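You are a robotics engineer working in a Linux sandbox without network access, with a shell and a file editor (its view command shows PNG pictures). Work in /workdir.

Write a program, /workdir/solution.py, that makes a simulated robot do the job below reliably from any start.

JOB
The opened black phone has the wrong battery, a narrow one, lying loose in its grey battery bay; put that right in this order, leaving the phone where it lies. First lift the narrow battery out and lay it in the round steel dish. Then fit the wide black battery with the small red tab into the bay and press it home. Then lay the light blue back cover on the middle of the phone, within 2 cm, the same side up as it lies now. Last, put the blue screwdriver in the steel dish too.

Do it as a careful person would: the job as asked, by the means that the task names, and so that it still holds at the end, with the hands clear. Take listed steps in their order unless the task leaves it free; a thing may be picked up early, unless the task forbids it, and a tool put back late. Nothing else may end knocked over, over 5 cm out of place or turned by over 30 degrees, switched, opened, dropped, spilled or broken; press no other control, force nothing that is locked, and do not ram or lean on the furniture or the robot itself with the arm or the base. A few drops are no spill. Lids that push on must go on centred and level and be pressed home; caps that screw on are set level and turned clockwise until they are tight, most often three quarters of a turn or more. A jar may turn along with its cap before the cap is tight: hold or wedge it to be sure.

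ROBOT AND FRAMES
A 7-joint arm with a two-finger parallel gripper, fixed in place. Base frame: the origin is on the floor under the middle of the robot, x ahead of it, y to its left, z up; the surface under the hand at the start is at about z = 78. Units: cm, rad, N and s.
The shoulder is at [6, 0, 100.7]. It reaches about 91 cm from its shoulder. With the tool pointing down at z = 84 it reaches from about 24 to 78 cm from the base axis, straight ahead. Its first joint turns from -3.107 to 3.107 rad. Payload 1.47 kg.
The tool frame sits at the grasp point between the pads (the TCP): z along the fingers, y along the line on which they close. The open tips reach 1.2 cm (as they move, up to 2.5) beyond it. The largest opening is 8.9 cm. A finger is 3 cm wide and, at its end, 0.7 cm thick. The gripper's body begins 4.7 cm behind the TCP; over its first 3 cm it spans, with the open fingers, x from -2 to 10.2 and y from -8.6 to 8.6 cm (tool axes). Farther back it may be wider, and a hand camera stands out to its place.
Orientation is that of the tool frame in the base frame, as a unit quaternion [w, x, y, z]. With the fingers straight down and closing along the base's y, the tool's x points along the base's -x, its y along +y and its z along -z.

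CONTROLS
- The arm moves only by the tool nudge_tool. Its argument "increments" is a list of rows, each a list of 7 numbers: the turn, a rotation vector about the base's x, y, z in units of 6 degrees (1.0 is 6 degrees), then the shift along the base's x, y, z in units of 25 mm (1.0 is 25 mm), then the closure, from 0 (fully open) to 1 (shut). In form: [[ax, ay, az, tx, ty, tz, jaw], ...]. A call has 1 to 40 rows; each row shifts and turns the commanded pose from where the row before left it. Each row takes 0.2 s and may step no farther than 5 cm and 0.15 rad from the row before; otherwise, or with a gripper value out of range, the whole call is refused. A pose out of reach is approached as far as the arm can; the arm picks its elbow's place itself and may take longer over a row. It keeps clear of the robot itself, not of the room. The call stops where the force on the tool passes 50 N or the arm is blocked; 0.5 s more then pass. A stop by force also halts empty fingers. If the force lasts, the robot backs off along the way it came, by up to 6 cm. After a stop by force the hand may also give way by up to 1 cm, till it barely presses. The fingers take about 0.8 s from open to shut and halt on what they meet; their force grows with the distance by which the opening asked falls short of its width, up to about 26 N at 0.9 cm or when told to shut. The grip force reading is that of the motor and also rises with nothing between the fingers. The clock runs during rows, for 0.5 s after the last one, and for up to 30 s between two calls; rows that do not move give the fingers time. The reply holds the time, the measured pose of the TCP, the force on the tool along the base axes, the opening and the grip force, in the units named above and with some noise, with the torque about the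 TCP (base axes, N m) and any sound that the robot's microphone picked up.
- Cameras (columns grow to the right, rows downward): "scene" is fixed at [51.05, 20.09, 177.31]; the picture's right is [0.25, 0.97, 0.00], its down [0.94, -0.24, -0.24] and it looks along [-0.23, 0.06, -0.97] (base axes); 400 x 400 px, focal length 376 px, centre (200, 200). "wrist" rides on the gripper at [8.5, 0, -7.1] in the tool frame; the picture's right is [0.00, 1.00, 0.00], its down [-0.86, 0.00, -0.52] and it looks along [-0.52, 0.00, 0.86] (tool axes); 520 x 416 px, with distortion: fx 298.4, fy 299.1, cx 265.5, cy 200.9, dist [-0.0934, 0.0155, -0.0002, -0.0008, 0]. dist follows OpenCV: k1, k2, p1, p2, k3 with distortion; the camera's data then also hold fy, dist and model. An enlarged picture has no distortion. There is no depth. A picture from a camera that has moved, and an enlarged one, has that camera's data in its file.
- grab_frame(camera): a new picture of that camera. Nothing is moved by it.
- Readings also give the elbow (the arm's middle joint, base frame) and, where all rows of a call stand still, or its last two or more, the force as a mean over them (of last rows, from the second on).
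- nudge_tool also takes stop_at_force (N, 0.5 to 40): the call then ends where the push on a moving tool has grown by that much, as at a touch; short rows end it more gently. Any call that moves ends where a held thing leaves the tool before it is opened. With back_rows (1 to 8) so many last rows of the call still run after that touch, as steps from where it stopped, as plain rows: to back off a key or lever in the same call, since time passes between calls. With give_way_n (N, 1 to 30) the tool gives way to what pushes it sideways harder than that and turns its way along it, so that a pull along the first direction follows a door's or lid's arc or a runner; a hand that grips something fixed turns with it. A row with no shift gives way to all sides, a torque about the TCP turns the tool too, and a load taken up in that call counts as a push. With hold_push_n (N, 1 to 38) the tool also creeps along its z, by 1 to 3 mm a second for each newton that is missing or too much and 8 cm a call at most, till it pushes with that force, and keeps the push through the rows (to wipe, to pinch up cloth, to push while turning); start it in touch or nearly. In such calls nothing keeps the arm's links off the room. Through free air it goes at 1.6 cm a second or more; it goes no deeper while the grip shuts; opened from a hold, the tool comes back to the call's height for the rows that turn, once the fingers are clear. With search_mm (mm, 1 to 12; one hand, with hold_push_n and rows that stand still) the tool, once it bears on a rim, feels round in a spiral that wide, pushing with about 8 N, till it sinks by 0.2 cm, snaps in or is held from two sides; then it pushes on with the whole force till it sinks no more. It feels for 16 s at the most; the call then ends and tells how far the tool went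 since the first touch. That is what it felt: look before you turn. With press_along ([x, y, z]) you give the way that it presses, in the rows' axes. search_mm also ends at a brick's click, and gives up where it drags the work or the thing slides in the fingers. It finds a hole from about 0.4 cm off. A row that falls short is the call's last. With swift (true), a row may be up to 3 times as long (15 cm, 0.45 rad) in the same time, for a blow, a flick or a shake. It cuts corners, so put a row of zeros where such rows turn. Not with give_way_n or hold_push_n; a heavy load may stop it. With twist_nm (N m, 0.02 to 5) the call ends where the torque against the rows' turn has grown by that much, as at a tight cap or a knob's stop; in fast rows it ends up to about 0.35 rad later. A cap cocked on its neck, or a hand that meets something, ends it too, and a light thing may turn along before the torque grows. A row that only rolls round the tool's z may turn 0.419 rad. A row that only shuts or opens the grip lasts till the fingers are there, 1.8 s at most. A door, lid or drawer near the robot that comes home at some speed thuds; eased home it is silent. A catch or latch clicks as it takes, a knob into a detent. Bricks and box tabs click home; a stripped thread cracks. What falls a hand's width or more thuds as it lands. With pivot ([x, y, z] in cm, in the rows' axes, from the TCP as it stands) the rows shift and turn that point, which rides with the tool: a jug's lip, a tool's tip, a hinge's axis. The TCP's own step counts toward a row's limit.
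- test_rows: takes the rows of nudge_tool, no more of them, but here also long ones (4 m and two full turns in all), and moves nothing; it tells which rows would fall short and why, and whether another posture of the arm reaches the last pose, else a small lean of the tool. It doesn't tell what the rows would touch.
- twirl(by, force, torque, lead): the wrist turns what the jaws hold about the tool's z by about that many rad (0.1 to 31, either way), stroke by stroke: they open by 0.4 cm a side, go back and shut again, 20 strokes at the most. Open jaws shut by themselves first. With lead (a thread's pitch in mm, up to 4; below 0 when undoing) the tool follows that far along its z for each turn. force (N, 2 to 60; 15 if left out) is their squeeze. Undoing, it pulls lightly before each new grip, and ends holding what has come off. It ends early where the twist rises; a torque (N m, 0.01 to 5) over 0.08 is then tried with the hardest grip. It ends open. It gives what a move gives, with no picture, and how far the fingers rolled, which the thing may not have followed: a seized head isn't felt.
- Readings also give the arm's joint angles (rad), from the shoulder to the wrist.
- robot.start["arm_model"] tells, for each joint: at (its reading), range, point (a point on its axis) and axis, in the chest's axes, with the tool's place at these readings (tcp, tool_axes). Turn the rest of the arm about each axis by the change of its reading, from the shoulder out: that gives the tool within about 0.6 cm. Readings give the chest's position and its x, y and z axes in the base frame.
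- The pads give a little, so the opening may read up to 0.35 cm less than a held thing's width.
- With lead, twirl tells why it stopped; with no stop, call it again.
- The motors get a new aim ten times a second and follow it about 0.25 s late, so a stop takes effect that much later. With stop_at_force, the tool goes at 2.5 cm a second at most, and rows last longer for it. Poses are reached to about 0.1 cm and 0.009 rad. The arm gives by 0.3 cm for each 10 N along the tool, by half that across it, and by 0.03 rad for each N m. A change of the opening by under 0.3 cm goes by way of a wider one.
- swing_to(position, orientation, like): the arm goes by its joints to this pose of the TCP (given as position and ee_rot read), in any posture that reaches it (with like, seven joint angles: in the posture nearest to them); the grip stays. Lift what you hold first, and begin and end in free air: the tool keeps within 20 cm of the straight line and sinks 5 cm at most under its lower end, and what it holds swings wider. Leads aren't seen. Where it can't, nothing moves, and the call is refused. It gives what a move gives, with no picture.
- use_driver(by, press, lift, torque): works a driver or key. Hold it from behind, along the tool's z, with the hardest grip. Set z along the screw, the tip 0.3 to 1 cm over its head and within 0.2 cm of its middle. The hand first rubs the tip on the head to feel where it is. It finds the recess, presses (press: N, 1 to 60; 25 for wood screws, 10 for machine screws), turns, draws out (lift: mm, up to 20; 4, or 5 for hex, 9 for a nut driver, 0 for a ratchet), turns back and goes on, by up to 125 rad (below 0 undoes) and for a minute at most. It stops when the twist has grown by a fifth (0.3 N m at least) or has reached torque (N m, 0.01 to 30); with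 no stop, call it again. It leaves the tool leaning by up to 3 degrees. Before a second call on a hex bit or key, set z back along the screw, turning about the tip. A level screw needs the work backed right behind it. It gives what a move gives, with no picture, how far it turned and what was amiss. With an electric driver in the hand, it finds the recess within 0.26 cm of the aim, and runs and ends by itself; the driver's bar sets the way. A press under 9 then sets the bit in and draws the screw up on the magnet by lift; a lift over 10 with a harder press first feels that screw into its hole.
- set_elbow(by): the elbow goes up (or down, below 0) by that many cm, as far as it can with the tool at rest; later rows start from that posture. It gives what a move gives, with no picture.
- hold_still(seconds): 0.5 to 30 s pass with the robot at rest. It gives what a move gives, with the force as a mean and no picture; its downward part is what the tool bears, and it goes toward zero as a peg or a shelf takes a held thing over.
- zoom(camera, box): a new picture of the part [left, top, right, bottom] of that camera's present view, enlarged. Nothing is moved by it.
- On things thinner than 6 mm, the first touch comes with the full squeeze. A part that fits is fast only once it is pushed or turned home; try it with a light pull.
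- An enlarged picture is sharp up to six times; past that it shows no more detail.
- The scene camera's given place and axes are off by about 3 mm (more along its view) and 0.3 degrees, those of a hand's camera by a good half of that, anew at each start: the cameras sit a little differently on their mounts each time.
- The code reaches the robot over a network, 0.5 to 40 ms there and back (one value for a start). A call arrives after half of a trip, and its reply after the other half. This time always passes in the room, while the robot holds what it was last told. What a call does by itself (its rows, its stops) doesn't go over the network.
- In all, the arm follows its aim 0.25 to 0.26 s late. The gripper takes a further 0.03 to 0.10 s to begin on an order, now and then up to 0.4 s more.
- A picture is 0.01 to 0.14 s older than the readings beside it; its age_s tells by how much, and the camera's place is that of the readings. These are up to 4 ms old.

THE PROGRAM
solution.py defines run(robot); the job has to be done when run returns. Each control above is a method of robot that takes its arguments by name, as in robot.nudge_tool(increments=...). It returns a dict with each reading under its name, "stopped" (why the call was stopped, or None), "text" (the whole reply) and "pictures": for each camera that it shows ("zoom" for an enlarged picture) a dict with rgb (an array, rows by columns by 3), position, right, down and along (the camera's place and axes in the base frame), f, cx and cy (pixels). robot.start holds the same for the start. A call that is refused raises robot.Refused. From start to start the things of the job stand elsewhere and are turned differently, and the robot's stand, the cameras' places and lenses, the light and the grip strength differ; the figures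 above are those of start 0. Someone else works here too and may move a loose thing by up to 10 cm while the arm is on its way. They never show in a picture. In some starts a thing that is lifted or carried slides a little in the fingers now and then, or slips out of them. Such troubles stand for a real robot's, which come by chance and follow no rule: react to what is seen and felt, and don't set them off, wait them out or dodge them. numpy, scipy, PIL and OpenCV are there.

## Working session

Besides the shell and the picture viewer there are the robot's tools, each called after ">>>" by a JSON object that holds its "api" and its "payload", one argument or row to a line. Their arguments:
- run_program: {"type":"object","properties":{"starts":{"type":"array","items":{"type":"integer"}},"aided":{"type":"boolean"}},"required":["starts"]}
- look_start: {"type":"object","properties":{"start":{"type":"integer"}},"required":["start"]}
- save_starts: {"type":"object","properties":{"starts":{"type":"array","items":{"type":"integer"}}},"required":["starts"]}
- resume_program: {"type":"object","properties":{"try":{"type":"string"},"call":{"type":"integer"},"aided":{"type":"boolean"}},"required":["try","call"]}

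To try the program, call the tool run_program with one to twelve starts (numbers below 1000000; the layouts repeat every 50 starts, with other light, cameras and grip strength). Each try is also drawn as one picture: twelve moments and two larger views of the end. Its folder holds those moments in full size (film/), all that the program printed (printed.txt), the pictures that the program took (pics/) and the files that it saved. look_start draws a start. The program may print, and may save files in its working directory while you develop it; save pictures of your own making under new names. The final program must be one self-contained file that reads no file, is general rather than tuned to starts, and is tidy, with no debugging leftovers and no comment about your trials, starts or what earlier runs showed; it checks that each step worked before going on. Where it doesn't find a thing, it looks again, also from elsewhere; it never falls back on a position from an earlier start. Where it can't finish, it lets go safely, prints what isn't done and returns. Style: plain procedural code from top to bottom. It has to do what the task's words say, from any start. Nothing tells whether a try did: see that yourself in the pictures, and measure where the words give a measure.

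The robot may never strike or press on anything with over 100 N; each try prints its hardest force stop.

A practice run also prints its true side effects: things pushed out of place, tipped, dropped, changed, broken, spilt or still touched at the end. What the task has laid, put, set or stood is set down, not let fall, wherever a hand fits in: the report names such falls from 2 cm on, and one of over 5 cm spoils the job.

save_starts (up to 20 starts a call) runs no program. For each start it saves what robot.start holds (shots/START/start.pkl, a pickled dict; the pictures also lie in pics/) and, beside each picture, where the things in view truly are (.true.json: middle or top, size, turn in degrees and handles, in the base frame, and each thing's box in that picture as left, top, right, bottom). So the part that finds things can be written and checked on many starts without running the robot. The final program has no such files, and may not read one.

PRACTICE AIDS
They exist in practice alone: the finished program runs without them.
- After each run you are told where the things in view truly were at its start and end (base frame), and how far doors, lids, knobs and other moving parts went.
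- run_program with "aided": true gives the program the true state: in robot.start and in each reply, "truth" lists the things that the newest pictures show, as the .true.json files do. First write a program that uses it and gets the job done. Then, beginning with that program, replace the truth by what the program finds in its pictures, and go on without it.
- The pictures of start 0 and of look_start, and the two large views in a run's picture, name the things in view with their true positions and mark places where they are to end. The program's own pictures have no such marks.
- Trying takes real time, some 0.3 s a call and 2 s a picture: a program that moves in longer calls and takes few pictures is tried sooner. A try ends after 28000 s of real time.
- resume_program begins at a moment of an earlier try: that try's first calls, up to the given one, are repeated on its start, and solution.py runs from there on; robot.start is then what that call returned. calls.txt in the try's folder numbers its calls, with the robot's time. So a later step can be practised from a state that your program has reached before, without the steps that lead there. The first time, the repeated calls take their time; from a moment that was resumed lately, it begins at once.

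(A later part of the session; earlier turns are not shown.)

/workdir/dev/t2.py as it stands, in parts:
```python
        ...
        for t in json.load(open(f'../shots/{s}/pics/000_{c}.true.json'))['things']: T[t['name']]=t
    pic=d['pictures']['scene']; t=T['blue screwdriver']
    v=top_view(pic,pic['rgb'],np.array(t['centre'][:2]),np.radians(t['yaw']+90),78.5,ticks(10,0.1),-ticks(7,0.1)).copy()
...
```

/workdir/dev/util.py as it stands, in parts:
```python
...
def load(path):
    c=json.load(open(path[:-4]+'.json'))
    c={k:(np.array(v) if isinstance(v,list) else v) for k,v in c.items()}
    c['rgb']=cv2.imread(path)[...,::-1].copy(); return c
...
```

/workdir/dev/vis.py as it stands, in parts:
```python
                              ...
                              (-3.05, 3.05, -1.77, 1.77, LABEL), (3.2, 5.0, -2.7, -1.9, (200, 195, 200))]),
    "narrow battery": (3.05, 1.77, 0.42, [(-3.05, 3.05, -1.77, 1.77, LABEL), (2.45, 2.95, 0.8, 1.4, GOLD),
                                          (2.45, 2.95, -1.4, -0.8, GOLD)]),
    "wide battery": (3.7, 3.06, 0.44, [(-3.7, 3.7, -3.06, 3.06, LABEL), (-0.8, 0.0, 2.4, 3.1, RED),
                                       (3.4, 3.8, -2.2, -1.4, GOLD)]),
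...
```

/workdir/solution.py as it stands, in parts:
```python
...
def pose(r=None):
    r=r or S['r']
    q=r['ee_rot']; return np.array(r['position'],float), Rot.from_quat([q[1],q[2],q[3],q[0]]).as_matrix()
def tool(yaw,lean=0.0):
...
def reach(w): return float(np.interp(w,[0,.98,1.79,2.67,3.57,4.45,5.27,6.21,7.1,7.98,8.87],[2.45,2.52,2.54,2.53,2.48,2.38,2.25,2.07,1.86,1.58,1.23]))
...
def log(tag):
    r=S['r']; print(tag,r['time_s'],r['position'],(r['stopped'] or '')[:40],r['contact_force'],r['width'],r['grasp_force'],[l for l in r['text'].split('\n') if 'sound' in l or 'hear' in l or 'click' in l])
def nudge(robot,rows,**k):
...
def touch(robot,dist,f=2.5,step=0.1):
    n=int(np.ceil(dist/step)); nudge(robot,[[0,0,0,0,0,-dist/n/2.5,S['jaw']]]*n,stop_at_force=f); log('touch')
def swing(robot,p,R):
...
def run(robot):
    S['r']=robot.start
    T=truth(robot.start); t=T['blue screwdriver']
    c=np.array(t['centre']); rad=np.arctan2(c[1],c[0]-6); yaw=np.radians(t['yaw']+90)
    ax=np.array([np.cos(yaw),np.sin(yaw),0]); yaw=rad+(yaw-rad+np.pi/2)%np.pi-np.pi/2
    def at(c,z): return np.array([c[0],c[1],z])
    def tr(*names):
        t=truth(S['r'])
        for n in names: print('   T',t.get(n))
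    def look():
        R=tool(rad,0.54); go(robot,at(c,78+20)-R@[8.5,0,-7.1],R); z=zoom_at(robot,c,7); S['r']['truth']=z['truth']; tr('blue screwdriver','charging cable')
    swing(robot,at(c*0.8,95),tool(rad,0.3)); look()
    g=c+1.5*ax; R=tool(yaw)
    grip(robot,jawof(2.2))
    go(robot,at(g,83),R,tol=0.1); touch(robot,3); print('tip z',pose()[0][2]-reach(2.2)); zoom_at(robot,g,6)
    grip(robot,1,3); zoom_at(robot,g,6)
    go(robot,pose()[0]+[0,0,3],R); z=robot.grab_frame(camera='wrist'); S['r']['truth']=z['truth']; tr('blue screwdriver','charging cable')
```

View /workdir/dev/v.png

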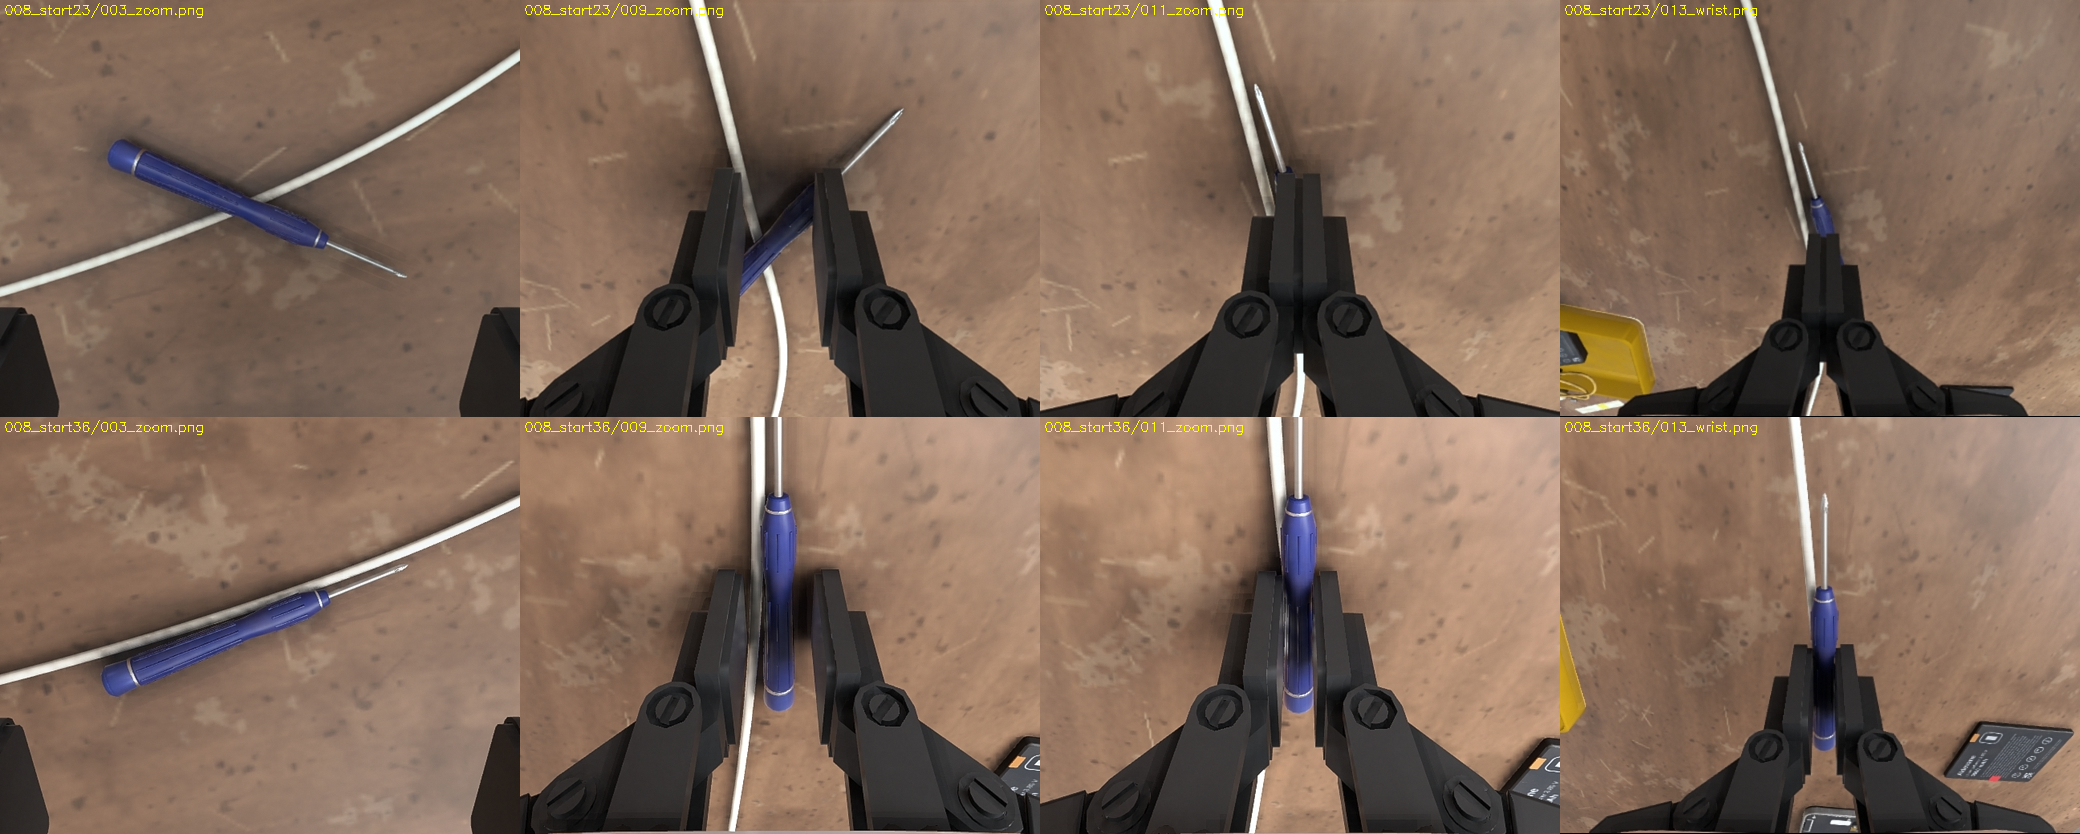

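```bash
cd /workdir; python3 - <<'E'
import pickle,numpy as np
print({(tuple(np.round(d['chest position'],0)),tuple(d['arm_model']['point'][1])) for d in (pickle.load(open(f'shots/{s}/start.pkl','rb')) for s in range(40))})
for s in range(0,40,5):
    d=pickle.load(open(f'shots/{s}/start.pkl','rb')); w=d['pictures']['wrist']; print(np.round(w['position']-d['position'],2),w['along'],w['f'],w['cx'],w['cy'],w['dist'],w['rgb'].shape,d['width'])
import cv2; print(cv2.__version__)
E
cat > dev/sol.py <<'E'
"""Swap the phone's battery, lay the back cover on the phone and put the screwdriver in the dish.

Lengths are in cm, angles in rad. A thing's own x runs along its length. A tool attitude is
(yaw, pitch, roll): yaw is the heading of the camera's side of the hand, pitch tips the fingers
toward that side, roll tips them sideways.
"""
import cv2
import numpy as np
from scipy.spatial.transform import Rotation

BENCH = 78.0
SHOULDER = np.array([6.0, 0.0, 100.7])
UP = np.array([0.0, 0.0, 1.0])
FLIP = np.diag([1.0, -1.0, -1.0])
FULL_OPENING = 8.88
CAMERA = np.array([8.5, 0.0, -7.1])     # the wrist camera in the tool frame
CAMERA_PITCH = 0.543                    # the pitch at which it looks straight down
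LOOK_HEIGHT = 21.0
ATTEMPTS = 6

# Heights above the bench, and the battery bay in the phone's own axes.
BAY_FLOOR, PHONE_TOP, DISH_FLOOR, DISH_RIM = 0.26, 0.68, 0.4, 4.3
BAY_SHIFT, BAY_HALF = -0.8, (3.86, 3.2)

# Half length, half width and thickness.
SIZES = {"phone": (7.3, 3.6, PHONE_TOP), "narrow battery": (3.05, 1.77, 0.42),
         "wide battery": (3.7, 3.06, 0.44), "cover": (7.55, 3.8, 0.6),
         "screwdriver": (5.6, 0.52, 1.04), "dish": (7.4, 7.4, DISH_RIM)}

# What the things look like from above, as patches (x from, x to, y from, y to, colour).
WOOD, DARK, LABEL, STEEL = (135, 95, 72), (50, 47, 49), (70, 67, 69), (150, 143, 143)
RED, GOLD, SKY, NAVY = (225, 70, 75), (195, 140, 55), (130, 190, 222), (48, 46, 105)
NARROW = [(-3.05, 3.05, -1.77, 1.77, LABEL), (2.5, 3.0, 0.8, 1.4, GOLD), (2.5, 3.0, -1.4, -0.8, GOLD)]
WIDE = [(-3.7, 3.7, -3.06, 3.06, LABEL), (-0.8, 0.0, 2.38, 3.08, RED), (3.4, 3.8, -2.2, -1.42, GOLD)]
PHONE = [(-7.3, 7.3, -3.6, 3.6, STEEL), (-7.1, 7.1, -3.42, 3.42, DARK),
         (-4.66, 3.06, -3.2, 3.2, STEEL), (3.2, 5.0, -2.7, -1.9, STEEL)]
FITTED = [(x0 + BAY_SHIFT, x1 + BAY_SHIFT, *rest) for x0, x1, *rest in WIDE]
COVER = [(-7.55, 7.55, -3.8, 3.8, SKY), (2.3, 5.6, -2.1, 2.5, DARK)]
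DRIVER = [(-5.6, -2.6, -0.1, 0.1, (200, 195, 195)), (-2.65, -2.0, -0.33, 0.33, NAVY),
          (-2.0, 5.6, -0.44, 0.44, NAVY), (1.5, 5.6, -0.53, 0.53, NAVY),
          (-2.38, -2.28, -0.33, 0.33, STEEL), (4.5, 4.62, -0.53, 0.53, STEEL)]
# For each thing, the ways in which it may be seen: (patches, colour around it).
LOOKS = {"phone": [(PHONE + NARROW, WOOD), (PHONE, WOOD), (PHONE + FITTED, WOOD)],
         "narrow battery": [(NARROW, STEEL), (NARROW, WOOD), (NARROW, DARK)],
         "wide battery": [(WIDE, WOOD), (WIDE, DARK)],
         "cover": [(COVER, WOOD)],
         "screwdriver": [(DRIVER, WOOD), (DRIVER, STEEL)],
         "dish": [([], WOOD)]}


class Setback(Exception):
    """A step did not go as planned and has to be begun again."""


# ---------------------------------------------------------------- geometry

def axes(yaw):
    return np.array([np.cos(yaw), np.sin(yaw)]), np.array([-np.sin(yaw), np.cos(yaw)])


def distance(a, b):
    return float(np.linalg.norm(np.subtract(a, b)))


def bearing(point):
    return np.arctan2(point[1] - SHOULDER[1], point[0] - SHOULDER[0])


def nearest(angle, wish, period=np.pi):
    """The angle, changed by whole periods, that lies nearest to the wish."""
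    return wish + (angle - wish + period / 2) % period - period / 2


def orientation(attitude):
    yaw, pitch, roll = attitude
    return Rotation.from_euler("ZXY", [yaw, roll, -pitch]).as_matrix() @ FLIP


def tip_reach(opening):
    """How far the fingertips reach beyond the TCP at this opening."""
    return float(np.interp(opening, [0, 1.0, 1.8, 2.7, 3.6, 4.45, 5.3, 6.2, 7.1, 8.0, 8.88],
                           [2.45, 2.52, 2.54, 2.53, 2.48, 2.38, 2.25, 2.07, 1.86, 1.58, 1.23]))


def tip_depth(frame, opening):
    """How far the lowest corner of the fingertips lies below the TCP."""
    return np.abs(frame[2]) @ [1.5, opening / 2 + 0.7, tip_reach(opening)]


def within_reach(tip, frame):
    """Whether the arm can bring its fingertips to this point without being stretched."""
    flange = tip - 27.2 * frame[:, 2] - SHOULDER
    along = flange @ frame[:, 2]
    return np.hypot(along, np.sqrt(flange @ flange - along ** 2) - 7.6) < 63.6


# ---------------------------------------------------------------- pictures

def project(pic, points):
    rays = np.asarray(points, float) - pic["position"]
    depth = np.maximum(rays @ pic["along"], 1e-3)
    x, y = rays @ pic["right"] / depth, rays @ pic["down"] / depth
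    if "dist" in pic:
        r2 = np.minimum(x * x + y * y, 2.0)
        gain = 1 + pic["dist"][0] * r2 + pic["dist"][1] * r2 * r2
        x, y = x * gain, y * gain
    return pic["cx"] + pic["f"] * x, pic["cy"] + pic.get("fy", pic["f"]) * y


def ticks(half, px):
    count = int(round(half / px))
    return np.arange(-count, count + 1) * px


def plane(xy, yaw, z, xs, ys):
    """A level grid of points around xy, its columns running along yaw."""
    ex, ey = axes(yaw)
    flat = xy + xs[None, :, None] * ex + ys[:, None, None] * ey
    return np.dstack([flat, np.full(flat.shape[:2], z)])


def sample(pic, image, points):
    u, v = project(pic, points)
    return cv2.remap(image, np.float32(u - 0.5), np.float32(v - 0.5), cv2.INTER_LINEAR,
                     borderMode=cv2.BORDER_CONSTANT, borderValue=cv2.mean(image))


def features(rgb, name, blur):
    """Brightness and two colour contrasts, as logarithms so that the light hardly matters.

    The dish mirrors its surroundings, so it is told by its lack of colour alone.
    """
    r, g, b = np.moveaxis(np.log(np.float32(rgb) + 15), -1, 0)
    light = 0.1 if name == "dish" else 1.0
    image = np.dstack([light * (r + g + b) / 3, 1.5 * (r - b), 2 * g - r - b])
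    return cv2.GaussianBlur(np.float32(image), (0, 0), blur)


def picture_features(pic, name, px):
    return features(pic["rgb"], name, max(0.6, 0.5 * px * pic["f"] / (pic["position"][2] - BENCH)))


def drawing(name, look, px, margin):
    """The features that a thing and the margin around it are expected to have."""
    patches, ground = look
    half_x, half_y, _ = SIZES[name]
    x, y = np.meshgrid(ticks(half_x + margin, px), ticks(half_y + margin, px))
    rgb = np.zeros(x.shape + (3,)) + ground
    for x0, x1, y0, y1, colour in patches:
        part = (np.clip(np.minimum(x - x0, x1 - x) / px + 0.5, 0, 1)
                * np.clip(np.minimum(y - y0, y1 - y) / px + 0.5, 0, 1))[..., None]
        rgb = rgb * (1 - part) + part * colour
    if name == "dish":
        rgb[np.hypot(x, y) < half_x] = STEEL
    return features(rgb, name, 0.7)


def face_height(name):
    return SIZES[name][2] * (0.5 if name == "screwdriver" else 1.0)


def match(pic, name, looks, xy, span, px, yaws, floor=BENCH):
    """The places within span of xy that look most like the thing, best first."""
    image = picture_features(pic, name, px)
    models = [drawing(name, look, px, 1.0) for look in looks]
    rows, columns = models[0].shape[:2]
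    xs, ys = ticks(SIZES[name][0] + 1 + span, px), ticks(SIZES[name][1] + 1 + span, px)
    hits = []
    for yaw in [0.0] if name == "dish" else yaws:
        view = sample(pic, image, plane(xy, yaw, floor + face_height(name), xs, ys))
        ex, ey = axes(yaw)
        for look, model in zip(looks, models):
            for turn, shape in ((0.0, model), (np.pi, model[::-1, ::-1].copy())):
                scores = cv2.matchTemplate(view, shape, cv2.TM_CCOEFF_NORMED)
                for _ in range(3):
                    _, score, _, (i, j) = cv2.minMaxLoc(scores)
                    cv2.circle(scores, (i, j), int(4 / px), -1, -1)
                    hits.append({"score": score, "yaw": yaw + turn, "look": look, "floor": floor,
                                 "xy": xy + xs[i + columns // 2] * ex + ys[j + rows // 2] * ey})
    best = []
    for hit in sorted(hits, key=lambda h: -h["score"]):
        if len(best) < 3 and all(distance(hit["xy"], other["xy"]) > 4 for other in best):
            best.append(hit)
    return best


def scan(pic, name):
    """Likely places of a thing anywhere in the picture and within the arm's reach."""
    steps = (BENCH - pic["position"][2]) / pic["along"][2]
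    middle = (pic["position"] + steps * pic["along"])[:2]
    hits = match(pic, name, LOOKS[name], middle, min(steps, 60), 0.35, np.radians(np.arange(0, 180, 9)))
    return [h for h in hits if h["score"] > 0.6 and 22 < distance(h["xy"], SHOULDER[:2]) < 92]


def has_marks(pic, name, hit):
    """Whether a battery shows its red tab or its gold contacts where they belong."""
    image = features(pic["rgb"], name, 1.0)
    z = hit["floor"] + face_height(name)

    def warmth(x, y):
        spot = plane(hit["xy"], hit["yaw"], z, x + ticks(0.15, 0.05), y + ticks(0.15, 0.05))
        return np.median(sample(pic, image, spot)[..., 1])

    marks = {"narrow battery": [(2.75, 1.1), (2.75, -1.1)], "wide battery": [(-0.4, 2.7)]}
    return all(warmth(x, y) > warmth(0, 0) + 0.6 for x, y in marks.get(name, []))


def fit_rectangle(pic, xy, yaw, z, half, sign):
    """Fit the edges of a rectangle that is brighter (sign 1) or darker (-1) than its border."""
    px = 0.02
    image = cv2.GaussianBlur(sign * np.log(np.float32(pic["rgb"][..., 0]) + 30), (0, 0), 0.8)
    grids = [ticks(h + 0.7, px) for h in half]
    for _ in range(4):
        view = sample(pic, image, plane(xy, yaw, z, *grids))
        shifts = np.zeros((2, 2))
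        for axis, strips in enumerate((view, view.T)):
            along, across = grids[axis], grids[1 - axis]
            for part, side in enumerate((-1, 1)):
                band = (side * across > 0.2) & (side * across < half[1 - axis] - 0.3)
                slope = np.gradient(strips[band].mean(axis=0))
                shift, size = np.meshgrid(ticks(0.45, 0.005), half[axis] * (1 + ticks(0.025, 0.002)))
                strength = (np.interp(shift - size, along, slope).clip(0)
                            * np.interp(shift + size, along, -slope).clip(0))
                if strength.max() < 1e-4:
                    raise Setback("an outline is not clear in the picture")
                shifts[axis, part] = shift.flat[strength.argmax()]
        ex, ey = axes(yaw)
        xy = xy + shifts[0].mean() * ex + shifts[1].mean() * ey
        yaw += (np.diff(shifts[1])[0] / half[0] - np.diff(shifts[0])[0] / half[1]) / 2
    return xy, yaw


def fit_bay(pic, phone):
    guess = phone["xy"] + BAY_SHIFT * axes(phone["yaw"])[0]
    return fit_rectangle(pic, guess, phone["yaw"], BENCH + BAY_FLOOR, BAY_HALF, 1)


def picture(job, camera, spread=None):
    """A new picture; with spread, the middle of the wrist camera's view enlarged."""
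    if spread:
        lens = job["robot"].start["pictures"][camera]
        u, v, half = lens["cx"], lens["cy"], spread * lens["f"]
        box = [int(u - 1.25 * half), int(v - half), int(u + 1.25 * half), int(v + half)]
        pic = job["robot"].zoom(camera=camera, box=box)["pictures"]["zoom"]
    else:
        pic = job["robot"].grab_frame(camera=camera)["pictures"][camera]
    pic = dict(pic)
    if camera == "wrist":
        pic["position"] = pic["position"] + job["bias"][0] * pic["right"] + job["bias"][1] * pic["down"]
    return pic


# ---------------------------------------------------------------- motion

def tool_pose(job):
    w, x, y, z = job["now"]["ee_rot"]
    return np.array(job["now"]["position"], float), Rotation.from_quat([x, y, z, w]).as_matrix()


def tool_attitude(job):
    position, frame = tool_pose(job)
    yaw, roll, pitch = Rotation.from_matrix(frame @ FLIP).as_euler("ZXY")
    return np.array([nearest(yaw, bearing(position), 2 * np.pi), -pitch, roll])


def tip_height(job):
    position, frame = tool_pose(job)
    return position[2] - tip_depth(frame, job["now"]["width"])


def send(job, steps, force=None):
    """Run (turn, shift) steps; with force, stop at a touch and tell whether there was one."""
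    jaw = np.clip(1 - job["opening"] / FULL_OPENING, 0, 1)
    rows = [[float(n) for n in (*np.degrees(turn) / 6, *np.divide(shift, 2.5), jaw)] for turn, shift in steps]
    options = {"stop_at_force": force} if force else {}
    job["view"] = None
    for first in range(0, len(rows), 40):
        now = job["now"] = job["robot"].nudge_tool(increments=rows[first:first + 40], **options)
        job["snapped"] |= any(line.startswith("heard") and "snap" in line for line in now["text"].splitlines())
        held = job["held"]
        if held and now["width"] < held["width"] - 0.45:
            job["held"] = None
            job["seen"][held["name"]] = {"xy": tool_pose(job)[0][:2]}
            raise Setback(f"the {held['name']} left the fingers")
        if now["stopped"]:
            if force:
                return True
            raise Setback(f"a move ended early: {now['stopped']}")
    return False


def rest(count):
    return [(np.zeros(3), np.zeros(3))] * count


def move(job, position, attitude=None):
    """Go in a straight line, starting and ending gently; the wrist stays clear of its limits."""
    here, frame = tool_pose(job)
    first = tool_attitude(job)
    last = first.copy() if attitude is None else np.array(attitude, float)
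    last[0] = nearest(last[0], bearing(position), 2 * np.pi)
    pace = 2.0 if job["held"] else 3.0
    count = int(max(distance(here, position) / pace, np.abs(last - first).sum() / 0.09)) + 1
    shares = 0.5 - 0.5 * np.cos(np.linspace(0, np.pi, count + 1))
    steps = []
    for before, share in zip(shares, shares[1:]):
        turned = orientation(first + share * (last - first))
        steps.append((Rotation.from_matrix(turned @ frame.T).as_rotvec(), (share - before) * (position - here)))
        frame = turned
    send(job, steps + rest(2))
    if distance(tool_pose(job)[0], position) > 0.8:
        raise Setback("the arm fell short of its aim")


def trim(job, position, attitude, tolerance):
    """Correct the pose until it is within the tolerance along each of the tool's axes."""
    for _ in range(12):
        here, frame = tool_pose(job)
        turn = Rotation.from_matrix(orientation(attitude) @ frame.T).as_rotvec()
        if np.all(np.abs((position - here) @ frame) < tolerance) and np.linalg.norm(turn) < 0.008:
            return
        send(job, [(0.6 * turn, 0.6 * (position - here))] + rest(1))


def feel(job, shift, force=2.5, step=0.08):
    """Creep by this shift, and tell whether a touch ended the move."""
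    count = int(np.linalg.norm(shift) / step) + 1
    return send(job, [(np.zeros(3), shift / count)] * count, force)


def set_opening(job, opening):
    if abs(job["opening"] - opening) > 0.01:
        job["opening"] = opening
        send(job, rest(3))


def rise(job, height):
    """Lift the hand straight up until the fingertips are at least this far above the bench."""
    lift = BENCH + height - tip_height(job)
    if lift > 0.2:
        move(job, tool_pose(job)[0] + lift * UP)


def travel(job, position, attitude):
    """Go to a pose with empty fingers, on a way that clears the dish and the clutter."""
    here = tool_pose(job)[0]
    level = BENCH + 7.0 + tip_depth(orientation(attitude), job["opening"])
    if distance(here[:2], position[:2]) > 7:
        rise(job, 7.0)
        if position[2] < level:
            move(job, np.append(position[:2], level), attitude)
    else:
        rise(job, 3.0)
    move(job, position, attitude)


def unfold(job):
    """Bring the arm into its plain posture: elbow up, camera away from the base."""
    heading = bearing(tool_pose(job)[0])
    position = np.append(SHOULDER[:2] + 45 * axes(heading)[0], BENCH + 24)
    x, y, z, w = Rotation.from_matrix(orientation((heading, 0, 0))).as_quat()
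    try:
        job["now"] = job["robot"].swing_to(position=position.tolist(), orientation=[w, x, y, z],
                                           like=[float(heading), 0.0, 0.0, 2.0, 0.0, 1.1, 0.0])
    except job["robot"].Refused:
        move(job, position, (heading, 0, 0))


# ---------------------------------------------------------------- finding things

def aim_camera(job, xy, height, turn=0.0):
    """Hold the wrist camera over xy; close to the base it has to look from farther out."""
    radius = distance(xy, SHOULDER[:2])
    pitch = CAMERA_PITCH * np.clip((radius - 22) / 12, 0, 1)
    attitude = (bearing(xy) + turn, pitch, 0.0)
    camera = np.append(xy + height * np.tan(CAMERA_PITCH - pitch) * axes(attitude[0])[0], BENCH + height)
    if tip_height(job) < BENCH + 3:
        rise(job, 3.0)
    job["opening"] = FULL_OPENING
    travel(job, camera - orientation(attitude) @ CAMERA, attitude)


def look_down(job, name, xy, turn=0.0):
    """An enlarged picture from straight above xy; the last one serves if nothing moved since."""
    height = LOOK_HEIGHT + (DISH_RIM + 1 if in_dish(job, xy) or name == "dish" else 0.5)
    view = job["view"]
    if view is None or turn or distance(view["xy"], xy) > 1.5:
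        aim_camera(job, xy, height, turn)
        job["view"] = {"xy": xy, "pic": picture(job, "wrist", 0.5)}
    return job["view"]["pic"]


def in_dish(job, xy, radius=6.5):
    return "dish" in job["seen"] and distance(job["seen"]["dish"]["xy"], xy) < radius


def floor_under(job, name, xy):
    """The height of what a thing at xy lies on."""
    if name in ("phone", "dish"):
        return BENCH
    if in_dish(job, xy):
        return BENCH + DISH_FLOOR
    phone = job["seen"].get("phone")
    if phone:
        along, across = (np.array(axes(phone["yaw"])) @ (xy - phone["xy"]))
        if name == "narrow battery" and abs(along - BAY_SHIFT) < 1.2 and abs(across) < 1.5:
            return BENCH + BAY_FLOOR
        if abs(along) < SIZES["phone"][0] and abs(across) < SIZES["phone"][1]:
            return BENCH + PHONE_TOP
    return BENCH


def identify(job, pic, name, xy):
    """The exact place of the thing in a close picture, or None."""
    floor = floor_under(job, name, xy)
    for rough in match(pic, name, LOOKS[name], xy, 8.0, 0.2, np.radians(np.arange(0, 180, 7.5)), floor):
        if rough["score"] < 0.45:
            break
        yaws = rough["yaw"] + np.radians(ticks(5, 1))
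        span = 3.5 if name == "screwdriver" else 0.6
        hit = match(pic, name, [rough["look"]], rough["xy"], span, 0.06, yaws,
                    floor_under(job, name, rough["xy"]))[0]
        needed = 0.45 if name.endswith("battery") else 0.62
        if hit["score"] > needed and has_marks(pic, name, hit):
            return dict(hit, pic=pic)
    return None


def examine(job, name, xy):
    """Look for the thing around xy, moving the camera until it is right above it."""
    for _ in range(3):
        hit = identify(job, look_down(job, name, xy), name, xy)
        if hit is None or not 22 < distance(hit["xy"], SHOULDER[:2]) < 92:
            return None
        if distance(hit["xy"], job["view"]["xy"]) <= 1.5:
            job["seen"][name] = hit
            return hit
        xy = hit["xy"]
    return None


def guesses(job, name):
    """Places to try: where the thing was last, then what both cameras show from several poses."""
    if name in job["seen"]:
        yield job["seen"][name]["xy"]
    heading = bearing(job["seen"].get("phone", {"xy": tool_pose(job)[0]})["xy"])
    for turn in (None, 0.0, -0.6, 0.6, -1.1):
        if turn is not None:
            aim_camera(job, SHOULDER[:2] + 58 * axes(heading + turn)[0], 42.0)
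        hits = scan(picture(job, "wrist"), name) + scan(picture(job, "scene"), name)
        for hit in sorted(hits, key=lambda h: -h["score"])[:3]:
            yield hit["xy"]


def find(job, name):
    tried = []
    for xy in guesses(job, name):
        if all(distance(xy, other) > 3 for other in tried):
            tried.append(xy)
            hit = examine(job, name, xy)
            if hit:
                return hit
    raise Setback(f"the {name} is not to be seen")


def calibrate(job):
    """Measure the wrist camera's offset from two views of the bay with the hand turned."""
    phone = find(job, "phone")
    places, frames = [], []
    for turn in (-0.9, 0.9):
        pic = look_down(job, "phone", phone["xy"] + BAY_SHIFT * axes(phone["yaw"])[0], turn)
        hit = identify(job, pic, "phone", phone["xy"])
        if hit is None:
            raise Setback("the phone is no longer where it was")
        places.append(fit_bay(pic, hit)[0])
        frames.append(np.column_stack([pic["right"][:2], pic["down"][:2]]))
    bias = job["bias"] + np.linalg.solve(frames[0] - frames[1], places[1] - places[0])
    if np.linalg.norm(bias) > 0.9:
        raise Setback("two views of the phone disagree")
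    job["bias"], job["view"] = bias, None


def glimpse(job, pic, name, hit, span):
    """How far a thing lies from where it was seen, judged past the fingers and what they hold."""
    px = 0.1
    position, frame = tool_pose(job)
    opening = job["now"]["width"]
    points = plane(hit["xy"], hit["yaw"], hit["floor"] + face_height(name),
                   ticks(SIZES[name][0] + 1, px), ticks(SIZES[name][1] + 1, px))
    rays = (points - position) @ frame - CAMERA
    x, y, _ = np.moveaxis(CAMERA + rays * ((tip_reach(opening) - CAMERA[2]) / rays[..., 2:]), -1, 0)
    hidden = (x < 1.9) & (np.abs(y) > opening / 2 - 0.25)
    if job["held"]:
        hidden |= (x < job["held"]["front"] + 0.8) & (np.abs(y) < opening / 2 + 0.4)
    u, v = project(pic, points)
    rows, columns = pic["rgb"].shape[:2]
    visible = ~hidden & (u > 2) & (u < columns - 2) & (v > 2) & (v < rows - 2)
    view = sample(pic, picture_features(pic, name, px), points)
    scores = cv2.matchTemplate(drawing(name, hit["look"], px, 1 + span), view, cv2.TM_CCOEFF_NORMED,
                               mask=np.uint8(visible))
    _, score, _, (i, j) = cv2.minMaxLoc(np.where(np.abs(scores) <= 1, scores, 0))
    if score < 0.45:
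        raise Setback(f"the {name} is no longer where it was")
    return (np.array(scores.shape[::-1]) // 2 - (i, j)) * px @ np.array(axes(hit["yaw"]))


# ---------------------------------------------------------------- taking and laying down

def reachable_attitude(name, spot, yaw):
    """The most upright attitude that reaches the spot; only a round handle allows roll."""
    side = np.sign(axes(yaw)[1] @ (spot - SHOULDER[:2]))
    rolls = np.radians(np.arange(0, 34, 2)) if name == "screwdriver" else [0.0]
    options = [(yaw, pitch, side * roll) for roll in rolls for pitch in np.radians(np.arange(0, 48, 2))]
    for attitude in sorted(options, key=lambda a: a[1] + 2.5 * abs(a[2])):
        if within_reach(np.append(spot, BENCH + 0.5), orientation(attitude)):
            return attitude
    raise Setback(f"the {name} is out of reach")


def take(job, name, hit, yaw, room, clearance, along=0.0):
    """Grip a thing across its width and lift it a little.

    The open fingers have this much room on each side, hold it at along from its middle, and
    end at the clearance above what it lies on.
    """
    half_length, half_width, thickness = SIZES[name]
    width, floor = 2 * half_width, hit["floor"]
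    opening = min(width + 2 * room, FULL_OPENING)
    middle = np.append(hit["xy"], floor + thickness / 2)
    spot = hit["xy"] + along * axes(hit["yaw"])[0]
    attitude = reachable_attitude(name, spot, yaw)
    frame = orientation(attitude)
    corner = [-1.5 * min(attitude[1] / 0.2, 1), 0, tip_reach(width)]
    aim = np.append(spot, middle[2]) - frame @ corner

    def at(height, gap):
        return aim + frame[:, 2] * (height - aim[2] + tip_depth(frame, gap)) / frame[2, 2]

    travel(job, at(floor + thickness + 2.5, opening), attitude)
    set_opening(job, opening)
    move(job, at(floor + thickness + 1.5, opening), attitude)
    if np.linalg.norm(glimpse(job, picture(job, "wrist"), name, hit, 1.5)) > 0.55:
        raise Setback(f"the {name} has moved")
    move(job, at(floor + thickness + 0.3, opening), attitude)
    trim(job, at(floor + thickness + 0.3, opening), attitude, [0.2, 0.08, 0.15])
    touched = feel(job, at(floor - 0.25, opening) - tool_pose(job)[0])
    ground = tip_height(job) if touched else floor
    if ground > floor + 0.46 * thickness:
        raise Setback(f"a finger came down on something beside the {name}")
    goal = at(ground + clearance if ground < floor + 0.15 else max(ground, floor + clearance), width)
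    if (goal - tool_pose(job)[0])[2] > 0.02:
        send(job, [(np.zeros(3), goal - tool_pose(job)[0])] + rest(1))
        trim(job, goal, attitude, [0.2, 0.12, 0.04])
        sink = np.zeros(3)
    else:
        sink = frame[:, 2] * max((goal - tool_pose(job)[0]) @ frame[:, 2], 0)
    job["opening"] = max(width - 1.1, 0.0)
    send(job, [(np.zeros(3), sink)] + rest(4))
    if abs(job["now"]["width"] - width + 0.1) > 0.35 or job["now"]["grasp_force"] < 8:
        raise Setback(f"the fingers missed the {name}")
    position, frame = tool_pose(job)
    offset = (middle - position) @ frame * [1, 0, 1]
    job["held"] = {"name": name, "width": job["now"]["width"], "offset": offset, "attitude": attitude,
                   "front": offset[0] + half_length, "home": middle[:2], "floor": floor}


def holding_pose(job, xy, height, attitude):
    """The TCP's place that puts the held thing's middle at xy and its underside at this height."""
    held = job["held"]
    return np.append(xy, height + SIZES[held["name"]][2] / 2) - orientation(attitude) @ held["offset"]


def carry(job, xy, yaw, height):
    """Bring the held thing over xy, this high above the bench, or higher if the dish is near."""
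    here = tool_pose(job)[0]
    if any(in_dish(job, point, 10.5) for point in np.linspace(here[:2], xy, 30)):
        height = max(height, DISH_RIM + 1.2)
    attitude = (yaw, job["held"]["attitude"][1], 0.0)
    goal = holding_pose(job, xy, BENCH + height, attitude)
    if goal[2] > here[2] + 0.2:
        move(job, np.append(here[:2], goal[2]))
    move(job, goal, attitude)
    return attitude


def set_down(job, xy, floor, attitude, tolerance=0.2):
    """Lower the held thing until it is borne, open the fingers and draw them back."""
    above = holding_pose(job, xy, floor + 1.2, attitude)
    if tool_pose(job)[0][2] > above[2] + 0.5:
        touched = feel(job, above - tool_pose(job)[0], 4.0, 0.4)
    else:
        touched = False
    if not touched:
        above = holding_pose(job, xy, floor + 0.6, attitude)
        move(job, above, attitude)
        trim(job, above, attitude, [tolerance, tolerance, 0.2])
        feel(job, -1.6 * UP, step=0.06)
    let_go(job)


def let_go(job):
    width = job["held"]["width"] if job["held"] else job["now"]["width"]
    job["held"] = None
    set_opening(job, min(width + 0.8, FULL_OPENING))
    rise(job, 3.0 + (DISH_RIM if in_dish(job, tool_pose(job)[0][:2], 9) else 0))


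def lay_in_dish(job, yaw, side):
    """Lay the held thing in the dish, by side to the left of its middle, if it still stands there."""
    name, dish = job["held"]["name"], job["seen"]["dish"]
    for _ in range(3):
        xy = dish["xy"] + side * axes(yaw)[1]
        attitude = carry(job, xy, yaw, DISH_RIM + 1.2)
        shift = glimpse(job, picture(job, "wrist"), "dish", dish, 3.0)
        if np.linalg.norm(shift) < 1.0:
            job["seen"][name] = {"xy": xy}
            set_down(job, xy, BENCH + DISH_FLOOR, attitude)
            return
        dish["xy"] = dish["xy"] + shift
    raise Setback("the dish is no longer where it was")


def recover(job):
    """After a setback, lay a held thing back where it was taken and lift the hand clear."""
    held = job["held"]
    if held:
        job["seen"][held["name"]] = {"xy": held["home"]}
        over = holding_pose(job, held["home"], held["floor"], held["attitude"])
        if distance(tool_pose(job)[0][:2], over[:2]) > 0.5:
            rise(job, 2.5)
            move(job, np.append(over[:2], tool_pose(job)[0][2]), held["attitude"])
        set_down(job, held["home"], held["floor"], held["attitude"])
    else:
        let_go(job)


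# ---------------------------------------------------------------- the four steps

def lies_in_dish(job, name):
    hit = find(job, name)
    ends = [hit["xy"] + end * SIZES[name][0] * axes(hit["yaw"])[0] for end in (-1, 1)]
    return all(in_dish(job, end, 7.0) for end in ends)


def remove_narrow_battery(job):
    dish = find(job, "dish")
    if "narrow battery" not in job["seen"]:
        calibrate(job)
        job["seen"]["narrow battery"] = {"xy": find(job, "phone")["xy"]}
    if lies_in_dish(job, "narrow battery"):
        return
    hit = job["seen"]["narrow battery"]
    room = 0.33 if hit["floor"] > BENCH else 0.7
    take(job, "narrow battery", hit, nearest(hit["yaw"], bearing(hit["xy"])), room, 0.08)
    lay_in_dish(job, bearing(dish["xy"]), 2.1)
    find(job, "dish")
    if not lies_in_dish(job, "narrow battery"):
        raise Setback("the narrow battery does not lie in the dish")


def label_shift(before, after, hit):
    """How far the held battery's label has moved in the wrist camera's view."""
    px, z = 0.02, hit["floor"] + SIZES["wide battery"][2]
    views = []
    for pic, margin in ((before, 0.0), (after, 0.4)):
        grey = np.log(np.float32(pic["rgb"]).mean(axis=2) + 15)
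        grey = cv2.GaussianBlur(grey, (0, 0), 0.8) - cv2.GaussianBlur(grey, (0, 0), 4)
        views.append(sample(before, grey, plane(hit["xy"], hit["yaw"], z, ticks(3 + margin, px),
                                                ticks(2.2 + margin, px))))
    scores = cv2.matchTemplate(views[1], views[0], cv2.TM_CCOEFF_NORMED)
    _, score, _, place = cv2.minMaxLoc(scores)
    return px * distance(place, np.array(scores.shape[::-1]) // 2) if score > 0.5 else np.inf


def insert_battery(job, phone, bay, bay_yaw):
    """Carry the wide battery over the bay, contacts toward the board, and set it in."""
    hit = job["seen"]["wide battery"]
    if hit["floor"] == BENCH:
        hit["xy"], hit["yaw"] = fit_rectangle(hit["pic"], hit["xy"], hit["yaw"], BENCH + 0.44,
                                              SIZES["wide battery"][:2], -1)
    turn = nearest(bay_yaw - hit["yaw"], 0, 2 * np.pi)
    yaw = nearest(hit["yaw"], (bearing(hit["xy"]) + bearing(bay) - turn) / 2)
    take(job, "wide battery", hit, yaw, 0.55, 0.15)
    gripped = picture(job, "wrist")
    attitude = carry(job, bay, yaw + turn, PHONE_TOP + 1.0)
    pic = picture(job, "wrist")
    if label_shift(gripped, pic, hit) > 0.07:
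        raise Setback("the wide battery slid in the fingers")
    if np.linalg.norm(glimpse(job, pic, "phone", phone, 1.5)) > 0.55:
        raise Setback("the phone has moved")
    job["seen"]["wide battery"] = {"xy": bay}
    set_down(job, bay, BENCH + PHONE_TOP - 0.35, attitude, 0.04)


def press(job, xy, yaw, force):
    """Press on the battery with the fingertips."""
    attitude = (nearest(yaw, bearing(xy)), 0.0, 0.0)
    above = np.append(xy, BENCH + PHONE_TOP + tip_reach(2.5))
    travel(job, above + 2.5 * UP, attitude)
    set_opening(job, 2.5)
    move(job, above + 0.7 * UP, attitude)
    feel(job, -1.4 * UP, force, 0.06)
    height = tip_height(job) - BENCH
    rise(job, 3.0)
    return height


def fit_wide_battery(job):
    if "bay" not in job:
        phone = find(job, "phone")
        job["bay"] = (phone, *fit_bay(phone["pic"], phone))
    phone, bay, bay_yaw = job["bay"]
    hit = find(job, "wide battery")
    if distance(hit["xy"], bay) > 0.5:
        try:
            insert_battery(job, phone, bay, bay_yaw)
        except Setback:
            del job["bay"]
            raise
    height = press(job, bay, bay_yaw, 8.0)
    hit = find(job, "wide battery")
    if not (job["snapped"] and height < PHONE_TOP + 0.15 and distance(hit["xy"], bay) < 0.3):
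        raise Setback("the wide battery is not home")


def lay_cover(job):
    if not job.get("cover taken"):
        find(job, "phone")
    phone = job["seen"]["phone"]
    hit = find(job, "cover")
    if distance(hit["xy"], phone["xy"]) < 1.2:
        return
    yaw = nearest(hit["yaw"], bearing(hit["xy"]))
    take(job, "cover", hit, yaw, 0.7, 0.1)
    job["cover taken"] = True
    attitude = carry(job, phone["xy"], nearest(phone["yaw"], bearing(phone["xy"])), 2.5)
    job["seen"]["cover"] = {"xy": phone["xy"]}
    set_down(job, phone["xy"], BENCH + PHONE_TOP, attitude)
    if distance(find(job, "cover")["xy"], phone["xy"]) > 1.2:
        raise Setback("the cover does not lie on the middle of the phone")


def handle_spot(hit):
    """Where along the handle the fingers have most room, and whether the cable is still near."""
    xs, ys = ticks(8, 0.1), ticks(1.9, 0.1)
    view = sample(hit["pic"], features(hit["pic"]["rgb"], "screwdriver", 1.0),
                  plane(hit["xy"], hit["yaw"], hit["floor"] + 0.3, xs, ys))
    beside = view[np.abs(ys) > 0.55]
    foreign = np.abs(beside - np.median(beside, axis=(0, 1)))[..., 1] > 0.4
    spots = np.arange(-0.5, 4.1, 0.25)
    crowding = np.array([foreign[:, np.abs(xs - spot) < 1.9].mean() for spot in spots])
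    best = np.argmin(40 * crowding + 0.2 * np.abs(spots - 2.0))
    return spots[best], crowding[best] > 0.004


def stow_screwdriver(job):
    dish = find(job, "dish")
    battery = examine(job, "narrow battery", job["seen"]["narrow battery"]["xy"])
    if lies_in_dish(job, "screwdriver"):
        return
    hit = job["seen"]["screwdriver"]
    along, crowded = handle_spot(hit)
    take(job, "screwdriver", hit, nearest(hit["yaw"], bearing(hit["xy"])), 0.5, 0.3 if crowded else 0.08, along)
    yaw, side = bearing(dish["xy"]), 0.0
    if battery:
        yaw = nearest(battery["yaw"], yaw)
        side = -1.5 * np.sign(axes(yaw)[1] @ (battery["xy"] - dish["xy"]))
    lay_in_dish(job, yaw, side)
    find(job, "dish")
    if not lies_in_dish(job, "screwdriver"):
        raise Setback("the screwdriver does not lie in the dish")


def carry_out(job, step):
    """Try a step until its own checks pass; tell whether they did."""
    for _ in range(ATTEMPTS):
        try:
            step(job)
            return True
        except (Setback, job["robot"].Refused) as trouble:
            print(f"Setback: {trouble}")
        for _ in range(3):
            try:
                recover(job)
                break
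            except (Setback, job["robot"].Refused) as trouble:
                print(f"Setback while letting go: {trouble}")
    return False


def run(robot):
    job = {"robot": robot, "now": robot.start, "opening": FULL_OPENING, "held": None, "view": None,
           "seen": {}, "bias": np.zeros(2), "snapped": False}
    for name in ("phone", "wide battery", "cover", "screwdriver", "dish"):
        hits = scan(robot.start["pictures"]["scene"], name)
        if hits and hits[0]["score"] > 0.72:
            job["seen"][name] = hits[0]
    steps = [("narrow battery into the dish", remove_narrow_battery),
             ("wide battery pressed home", fit_wide_battery),
             ("cover onto the phone", lay_cover),
             ("screwdriver into the dish", stow_screwdriver)]
    carry_out(job, unfold)
    for number, (title, step) in enumerate(steps):
        if not carry_out(job, step):
            print("Not done: " + "; ".join(title for title, _ in steps[number:]))
            break
        print(f"Done: {title}")
    carry_out(job, lambda job: rise(job, 15.0))
E
cat > dev/dbg.py <<'E'


# ---- debug wrapper
import sys as _sys, time as _time
_N={'phone':'opened phone','wide battery':'phone battery','cover':'phone back cover','screwdriver':'blue screwdriver','dish':'steel parts dish','narrow battery':'thin old battery'}
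_T={}; _C=[0]; _G=globals()
def _r(x): return np.round(x,2).tolist()
class _Rob:
    def __init__(s,r): s._r=r; s.start=r.start; s.Refused=r.Refused
    def __getattr__(s,k):
        f=getattr(s._r,k)
        def g(**a):
            out=f(**a); _C[0]+=1
            for t in out.get('truth',[]): _T[t['name']]=t
            if k=='nudge_tool':
                h=[l for l in out['text'].split('\n') if l.startswith('heard')]
                if out['stopped'] or h: print(f'  [{_C[0]}] stop',(out['stopped'] or '')[:70],h,out['position'],out['width'],out['contact_force'])
            return out
        return g
def _wrap(name,fn):
    old=_G[name]
    def new(*a,**k):
        out=old(*a,**k); fn(out,*a,**k); return out
    _G[name]=new
def _id(out,job,pic,name,xy):
    t=_T.get(_N[name])
    if out is None: print(f'  [{_C[0]}] identify',name,'NONE at',_r(xy),t and t['centre']); return
    e=(_r(out['xy']-t['centre'][:2]),round((np.degrees(out['yaw'])-t['yaw']-90+180)%360-180,1)) if t else ''
    print(f'  [{_C[0]}] identify',name,round(out['score'],2),LOOKS[name].index(out['look']),_r(out['xy']),e,round(out['floor'],2))
_wrap('identify',_id)
_wrap('fit_rectangle',lambda o,pic,xy,yaw,z,half,sign: print('    rect',sign,_r(o[0]),round(np.degrees(o[1]),2),'from',_r(xy)))
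_wrap('calibrate',lambda o,job: print('    bias',_r(job['bias'])))
_wrap('glimpse',lambda o,job,pic,name,hit,span: print(f'  [{_C[0]}] glimpse',name,_r(o),_G.get('_score')))
_wrap('label_shift',lambda o,*a: print('    label shift',round(o,3)))
_wrap('handle_spot',lambda o,*a: print('    handle',o))
_wrap('take',lambda o,job,name,hit,*a: print(f'  [{_C[0]}] took',name,'tip',round(tip_height(job)-hit['floor'],2),job['now']['width'],job['now']['grasp_force'],_r(job['held']['offset']),_r(np.degrees(job['held']['attitude']))))
def _pre(name,fn):
    old=_G[name]
    def new(*a,**k):
        fn(*a,**k); return old(*a,**k)
    _G[name]=new
def _lg(job):
    h=job['held']
    if h:
        p,f=tool_pose(job); c=p+f@h['offset']; t=_T.get(_N[h['name']])
        print(f'  [{_C[0]}] let go',h['name'],_r(c[:2]),'under',round(c[2]-SIZES[h['name']][2]/2,2),'tip',round(tip_height(job),2),t and (t['centre'],t['tilt']))
_pre('let_go',_lg)
_mt=cv2.minMaxLoc
def _mm(a):
    o=_mt(a); _G['_score']=round(o[1],2); return o
cv2.minMaxLoc=_mm
_run=run
def run(robot):
    t=_time.process_time()
    _run(_Rob(robot)); print('calls',_C[0],'cpu',round(_time.process_time()-t))
E
cat > dev/mk.sh <<'E'
#!/bin/bash
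cd /workdir; cat dev/sol.py dev/dbg.py "$@" > solution.py; python3 -c "import solution"
E
chmod +x dev/mk.sh; dev/mk.sh
```

```text
{((np.float64(0.0), np.float64(0.0), np.float64(101.0)), (6.0, 0.0, 0.0))}
[-8.48  0.01  7.13] [ 5.164e-01  5.000e-04 -8.563e-01] 298.4 265.5 200.9 [-0.0934  0.0155 -0.0002 -0.0008  0.    ] (416, 520, 3) 8.87
[-8.49 -0.05  7.12] [ 5.170e-01  5.000e-04 -8.559e-01] 298.4 265.5 200.9 [-0.0934  0.0155 -0.0002 -0.0008  0.    ] (416, 520, 3) 8.88
[-8.48 -0.02  7.12] [ 0.5179  0.0009 -0.8554] 298.4 265.5 200.9 [-0.0934  0.0155 -0.0002 -0.0008  0.    ] (416, 520, 3) 8.88
[-8.54 -0.04  7.13] [ 5.175e-01  3.000e-04 -8.557e-01] 298.4 265.5 200.9 [-0.0934  0.0155 -0.0002 -0.0008  0.    ] (416, 520, 3) 8.89
[-8.56  0.03  7.13] [ 0.5169  0.0011 -0.856 ] 298.4 265.5 200.9 [-0.0934  0.0155 -0.0002 -0.0008  0.    ] (416, 520, 3) 8.85
[-8.49  0.01  7.13] [ 0.5158  0.0009 -0.8568] 298.4 265.5 200.9 [-0.0934  0.0155 -0.0002 -0.0008  0.    ] (416, 520, 3) 8.91
[-8.52  0.02  7.14] [ 0.5168  0.0025 -0.8561] 298.4 265.5 200.9 [-0.0934  0.0155 -0.0002 -0.0008  0.    ] (416, 520, 3) 8.88
[-8.54  0.02  7.14] [ 5.172e-01 -1.000e-04 -8.559e-01] 298.4 265.5 200.9 [-0.0934  0.0155 -0.0002 -0.0008  0.    ] (416, 520, 3) 8.89
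4.12.0
```

>>> {"api": "run_program", "payload": {
  "starts": [0],
  "aided": true
}}

```text
start 0: the program ran to its end; ended at 951 s after 205 calls; force stops 0; side effects: none; picture: runs/009_start0/film.png
truly, at the start (base frame, cm): thin old battery middle [26.8, 48.1, 78.5], turned -45.0 degrees; steel parts dish middle [44.0, 13.2, 80.1], turned 90.0 degrees; opened phone middle [26.9, 48.1, 78.4], turned -45.0 degrees; phone back cover middle [2.9, 61.4, 78.3], turned -45.0 degrees; blue screwdriver middle [43.0, 51.6, 78.5], turned 22.0 degrees; phone battery middle [31.8, 34.7, 78.2], turned -45.0 degrees; board cover middle [30.5, 51.7, 78.6], turned -45.0 degrees; charging cable middle [40.9, 56.1, 78.2]
truly, at the end (base frame, cm): thin old battery middle [43.3, 15.4, 78.6], turned -70.0 degrees; steel parts dish middle [44.0, 13.2, 80.1], turned 90.0 degrees; opened phone middle [26.9, 48.1, 78.4], turned -45.0 degrees; phone back cover middle [2.9, 61.4, 78.3], turned -45.0 degrees; blue screwdriver middle [43.0, 51.6, 78.5], turned 22.0 degrees
truly, parts that move: phone power button slides from 0 (shut) to 1 (open) mm: -0 at the start, -0 to -0 on the way, -0 at the end; charger switch turns from -9 (shut) to 9 (open) degrees: -9 at the start, -9 to -9 on the way, -9 at the end
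label shift 0.0
  [64] glimpse phone [0.14, 0.14] 0.66
  [66] stop stopped in row 12: the force on the tool changed by as much as was ask [] [26.1, 47.41, 80.74] 6.2 [0.3, -1.0, 0.5]
  [66] let go wide battery [26.08, 47.39] under 78.46 tip 78.66 ([26.1, 47.4, 78.7], 1)
  [72] stop stopped in row 23: the force on the tool changed by as much as was ask ['heard: snap'] [26.15, 47.62, 81.2] 2.51 [0.2, 0.8, 0.2]
  [75] identify wide battery NONE at [26.21, 47.48] [26.2, 47.5, 78.5]
  [79] identify wide battery NONE at [23.63, 44.8] [26.2, 47.5, 78.5]
  [84] identify wide battery NONE at [12.71, 78.05] [26.2, 47.5, 78.5]
  [89] identify wide battery NONE at [57.83, 39.25] [26.2, 47.5, 78.5]
Setback: the wide battery is not to be seen
  [97] identify wide battery NONE at [26.21, 47.48] [26.2, 47.5, 78.5]
  [101] identify wide battery NONE at [23.42, 44.87] [26.2, 47.5, 78.5]
  [106] identify wide battery NONE at [12.47, 78.24] [26.2, 47.5, 78.5]
  [111] identify wide battery NONE at [57.94, 38.84] [26.2, 47.5, 78.5]
Setback: the wide battery is not to be seen
  [119] identify wide battery NONE at [26.21, 47.48] [26.2, 47.5, 78.5]
  [123] identify wide battery NONE at [23.45, 44.89] [26.2, 47.5, 78.5]
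  [128] identify wide battery NONE at [12.82, 78.94] [26.2, 47.5, 78.5]
  [133] identify wide battery NONE at [57.94, 38.84] [26.2, 47.5, 78.5]
Setback: the wide battery is not to be seen
  [141] identify wide battery NONE at [26.21, 47.48] [26.2, 47.5, 78.5]
  [145] identify wide battery NONE at [23.49, 44.73] [26.2, 47.5, 78.5]
  [150] identify wide battery NONE at [12.37, 78.1] [26.2, 47.5, 78.5]
  [155] identify wide battery NONE at [58.16, 39.36] [26.2, 47.5, 78.5]
Setback: the wide battery is not to be seen
  [163] identify wide battery NONE at [26.21, 47.48] [26.2, 47.5, 78.5]
  [167] identify wide battery NONE at [23.47, 44.66] [26.2, 47.5, 78.5]
  [172] identify wide battery NONE at [12.47, 77.89] [26.2, 47.5, 78.5]
  [177] identify wide battery NONE at [58.16, 39.36] [26.2, 47.5, 78.5]
Setback: the wide battery is not to be seen
  [185] identify wide battery NONE at [26.21, 47.48] [26.2, 47.5, 78.5]
  [189] identify wide battery NONE at [23.35, 44.93] [26.2, 47.5, 78.5]
  [194] identify wide battery NONE at [12.47, 78.94] [26.2, 47.5, 78.5]
  [199] identify wide battery NONE at [57.63, 38.69] [26.2, 47.5, 78.5]
Setback: the wide battery is not to be seen
Not done: wide battery pressed home; cover onto the phone; screwdriver into the dish
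calls 205 cpu 672
```

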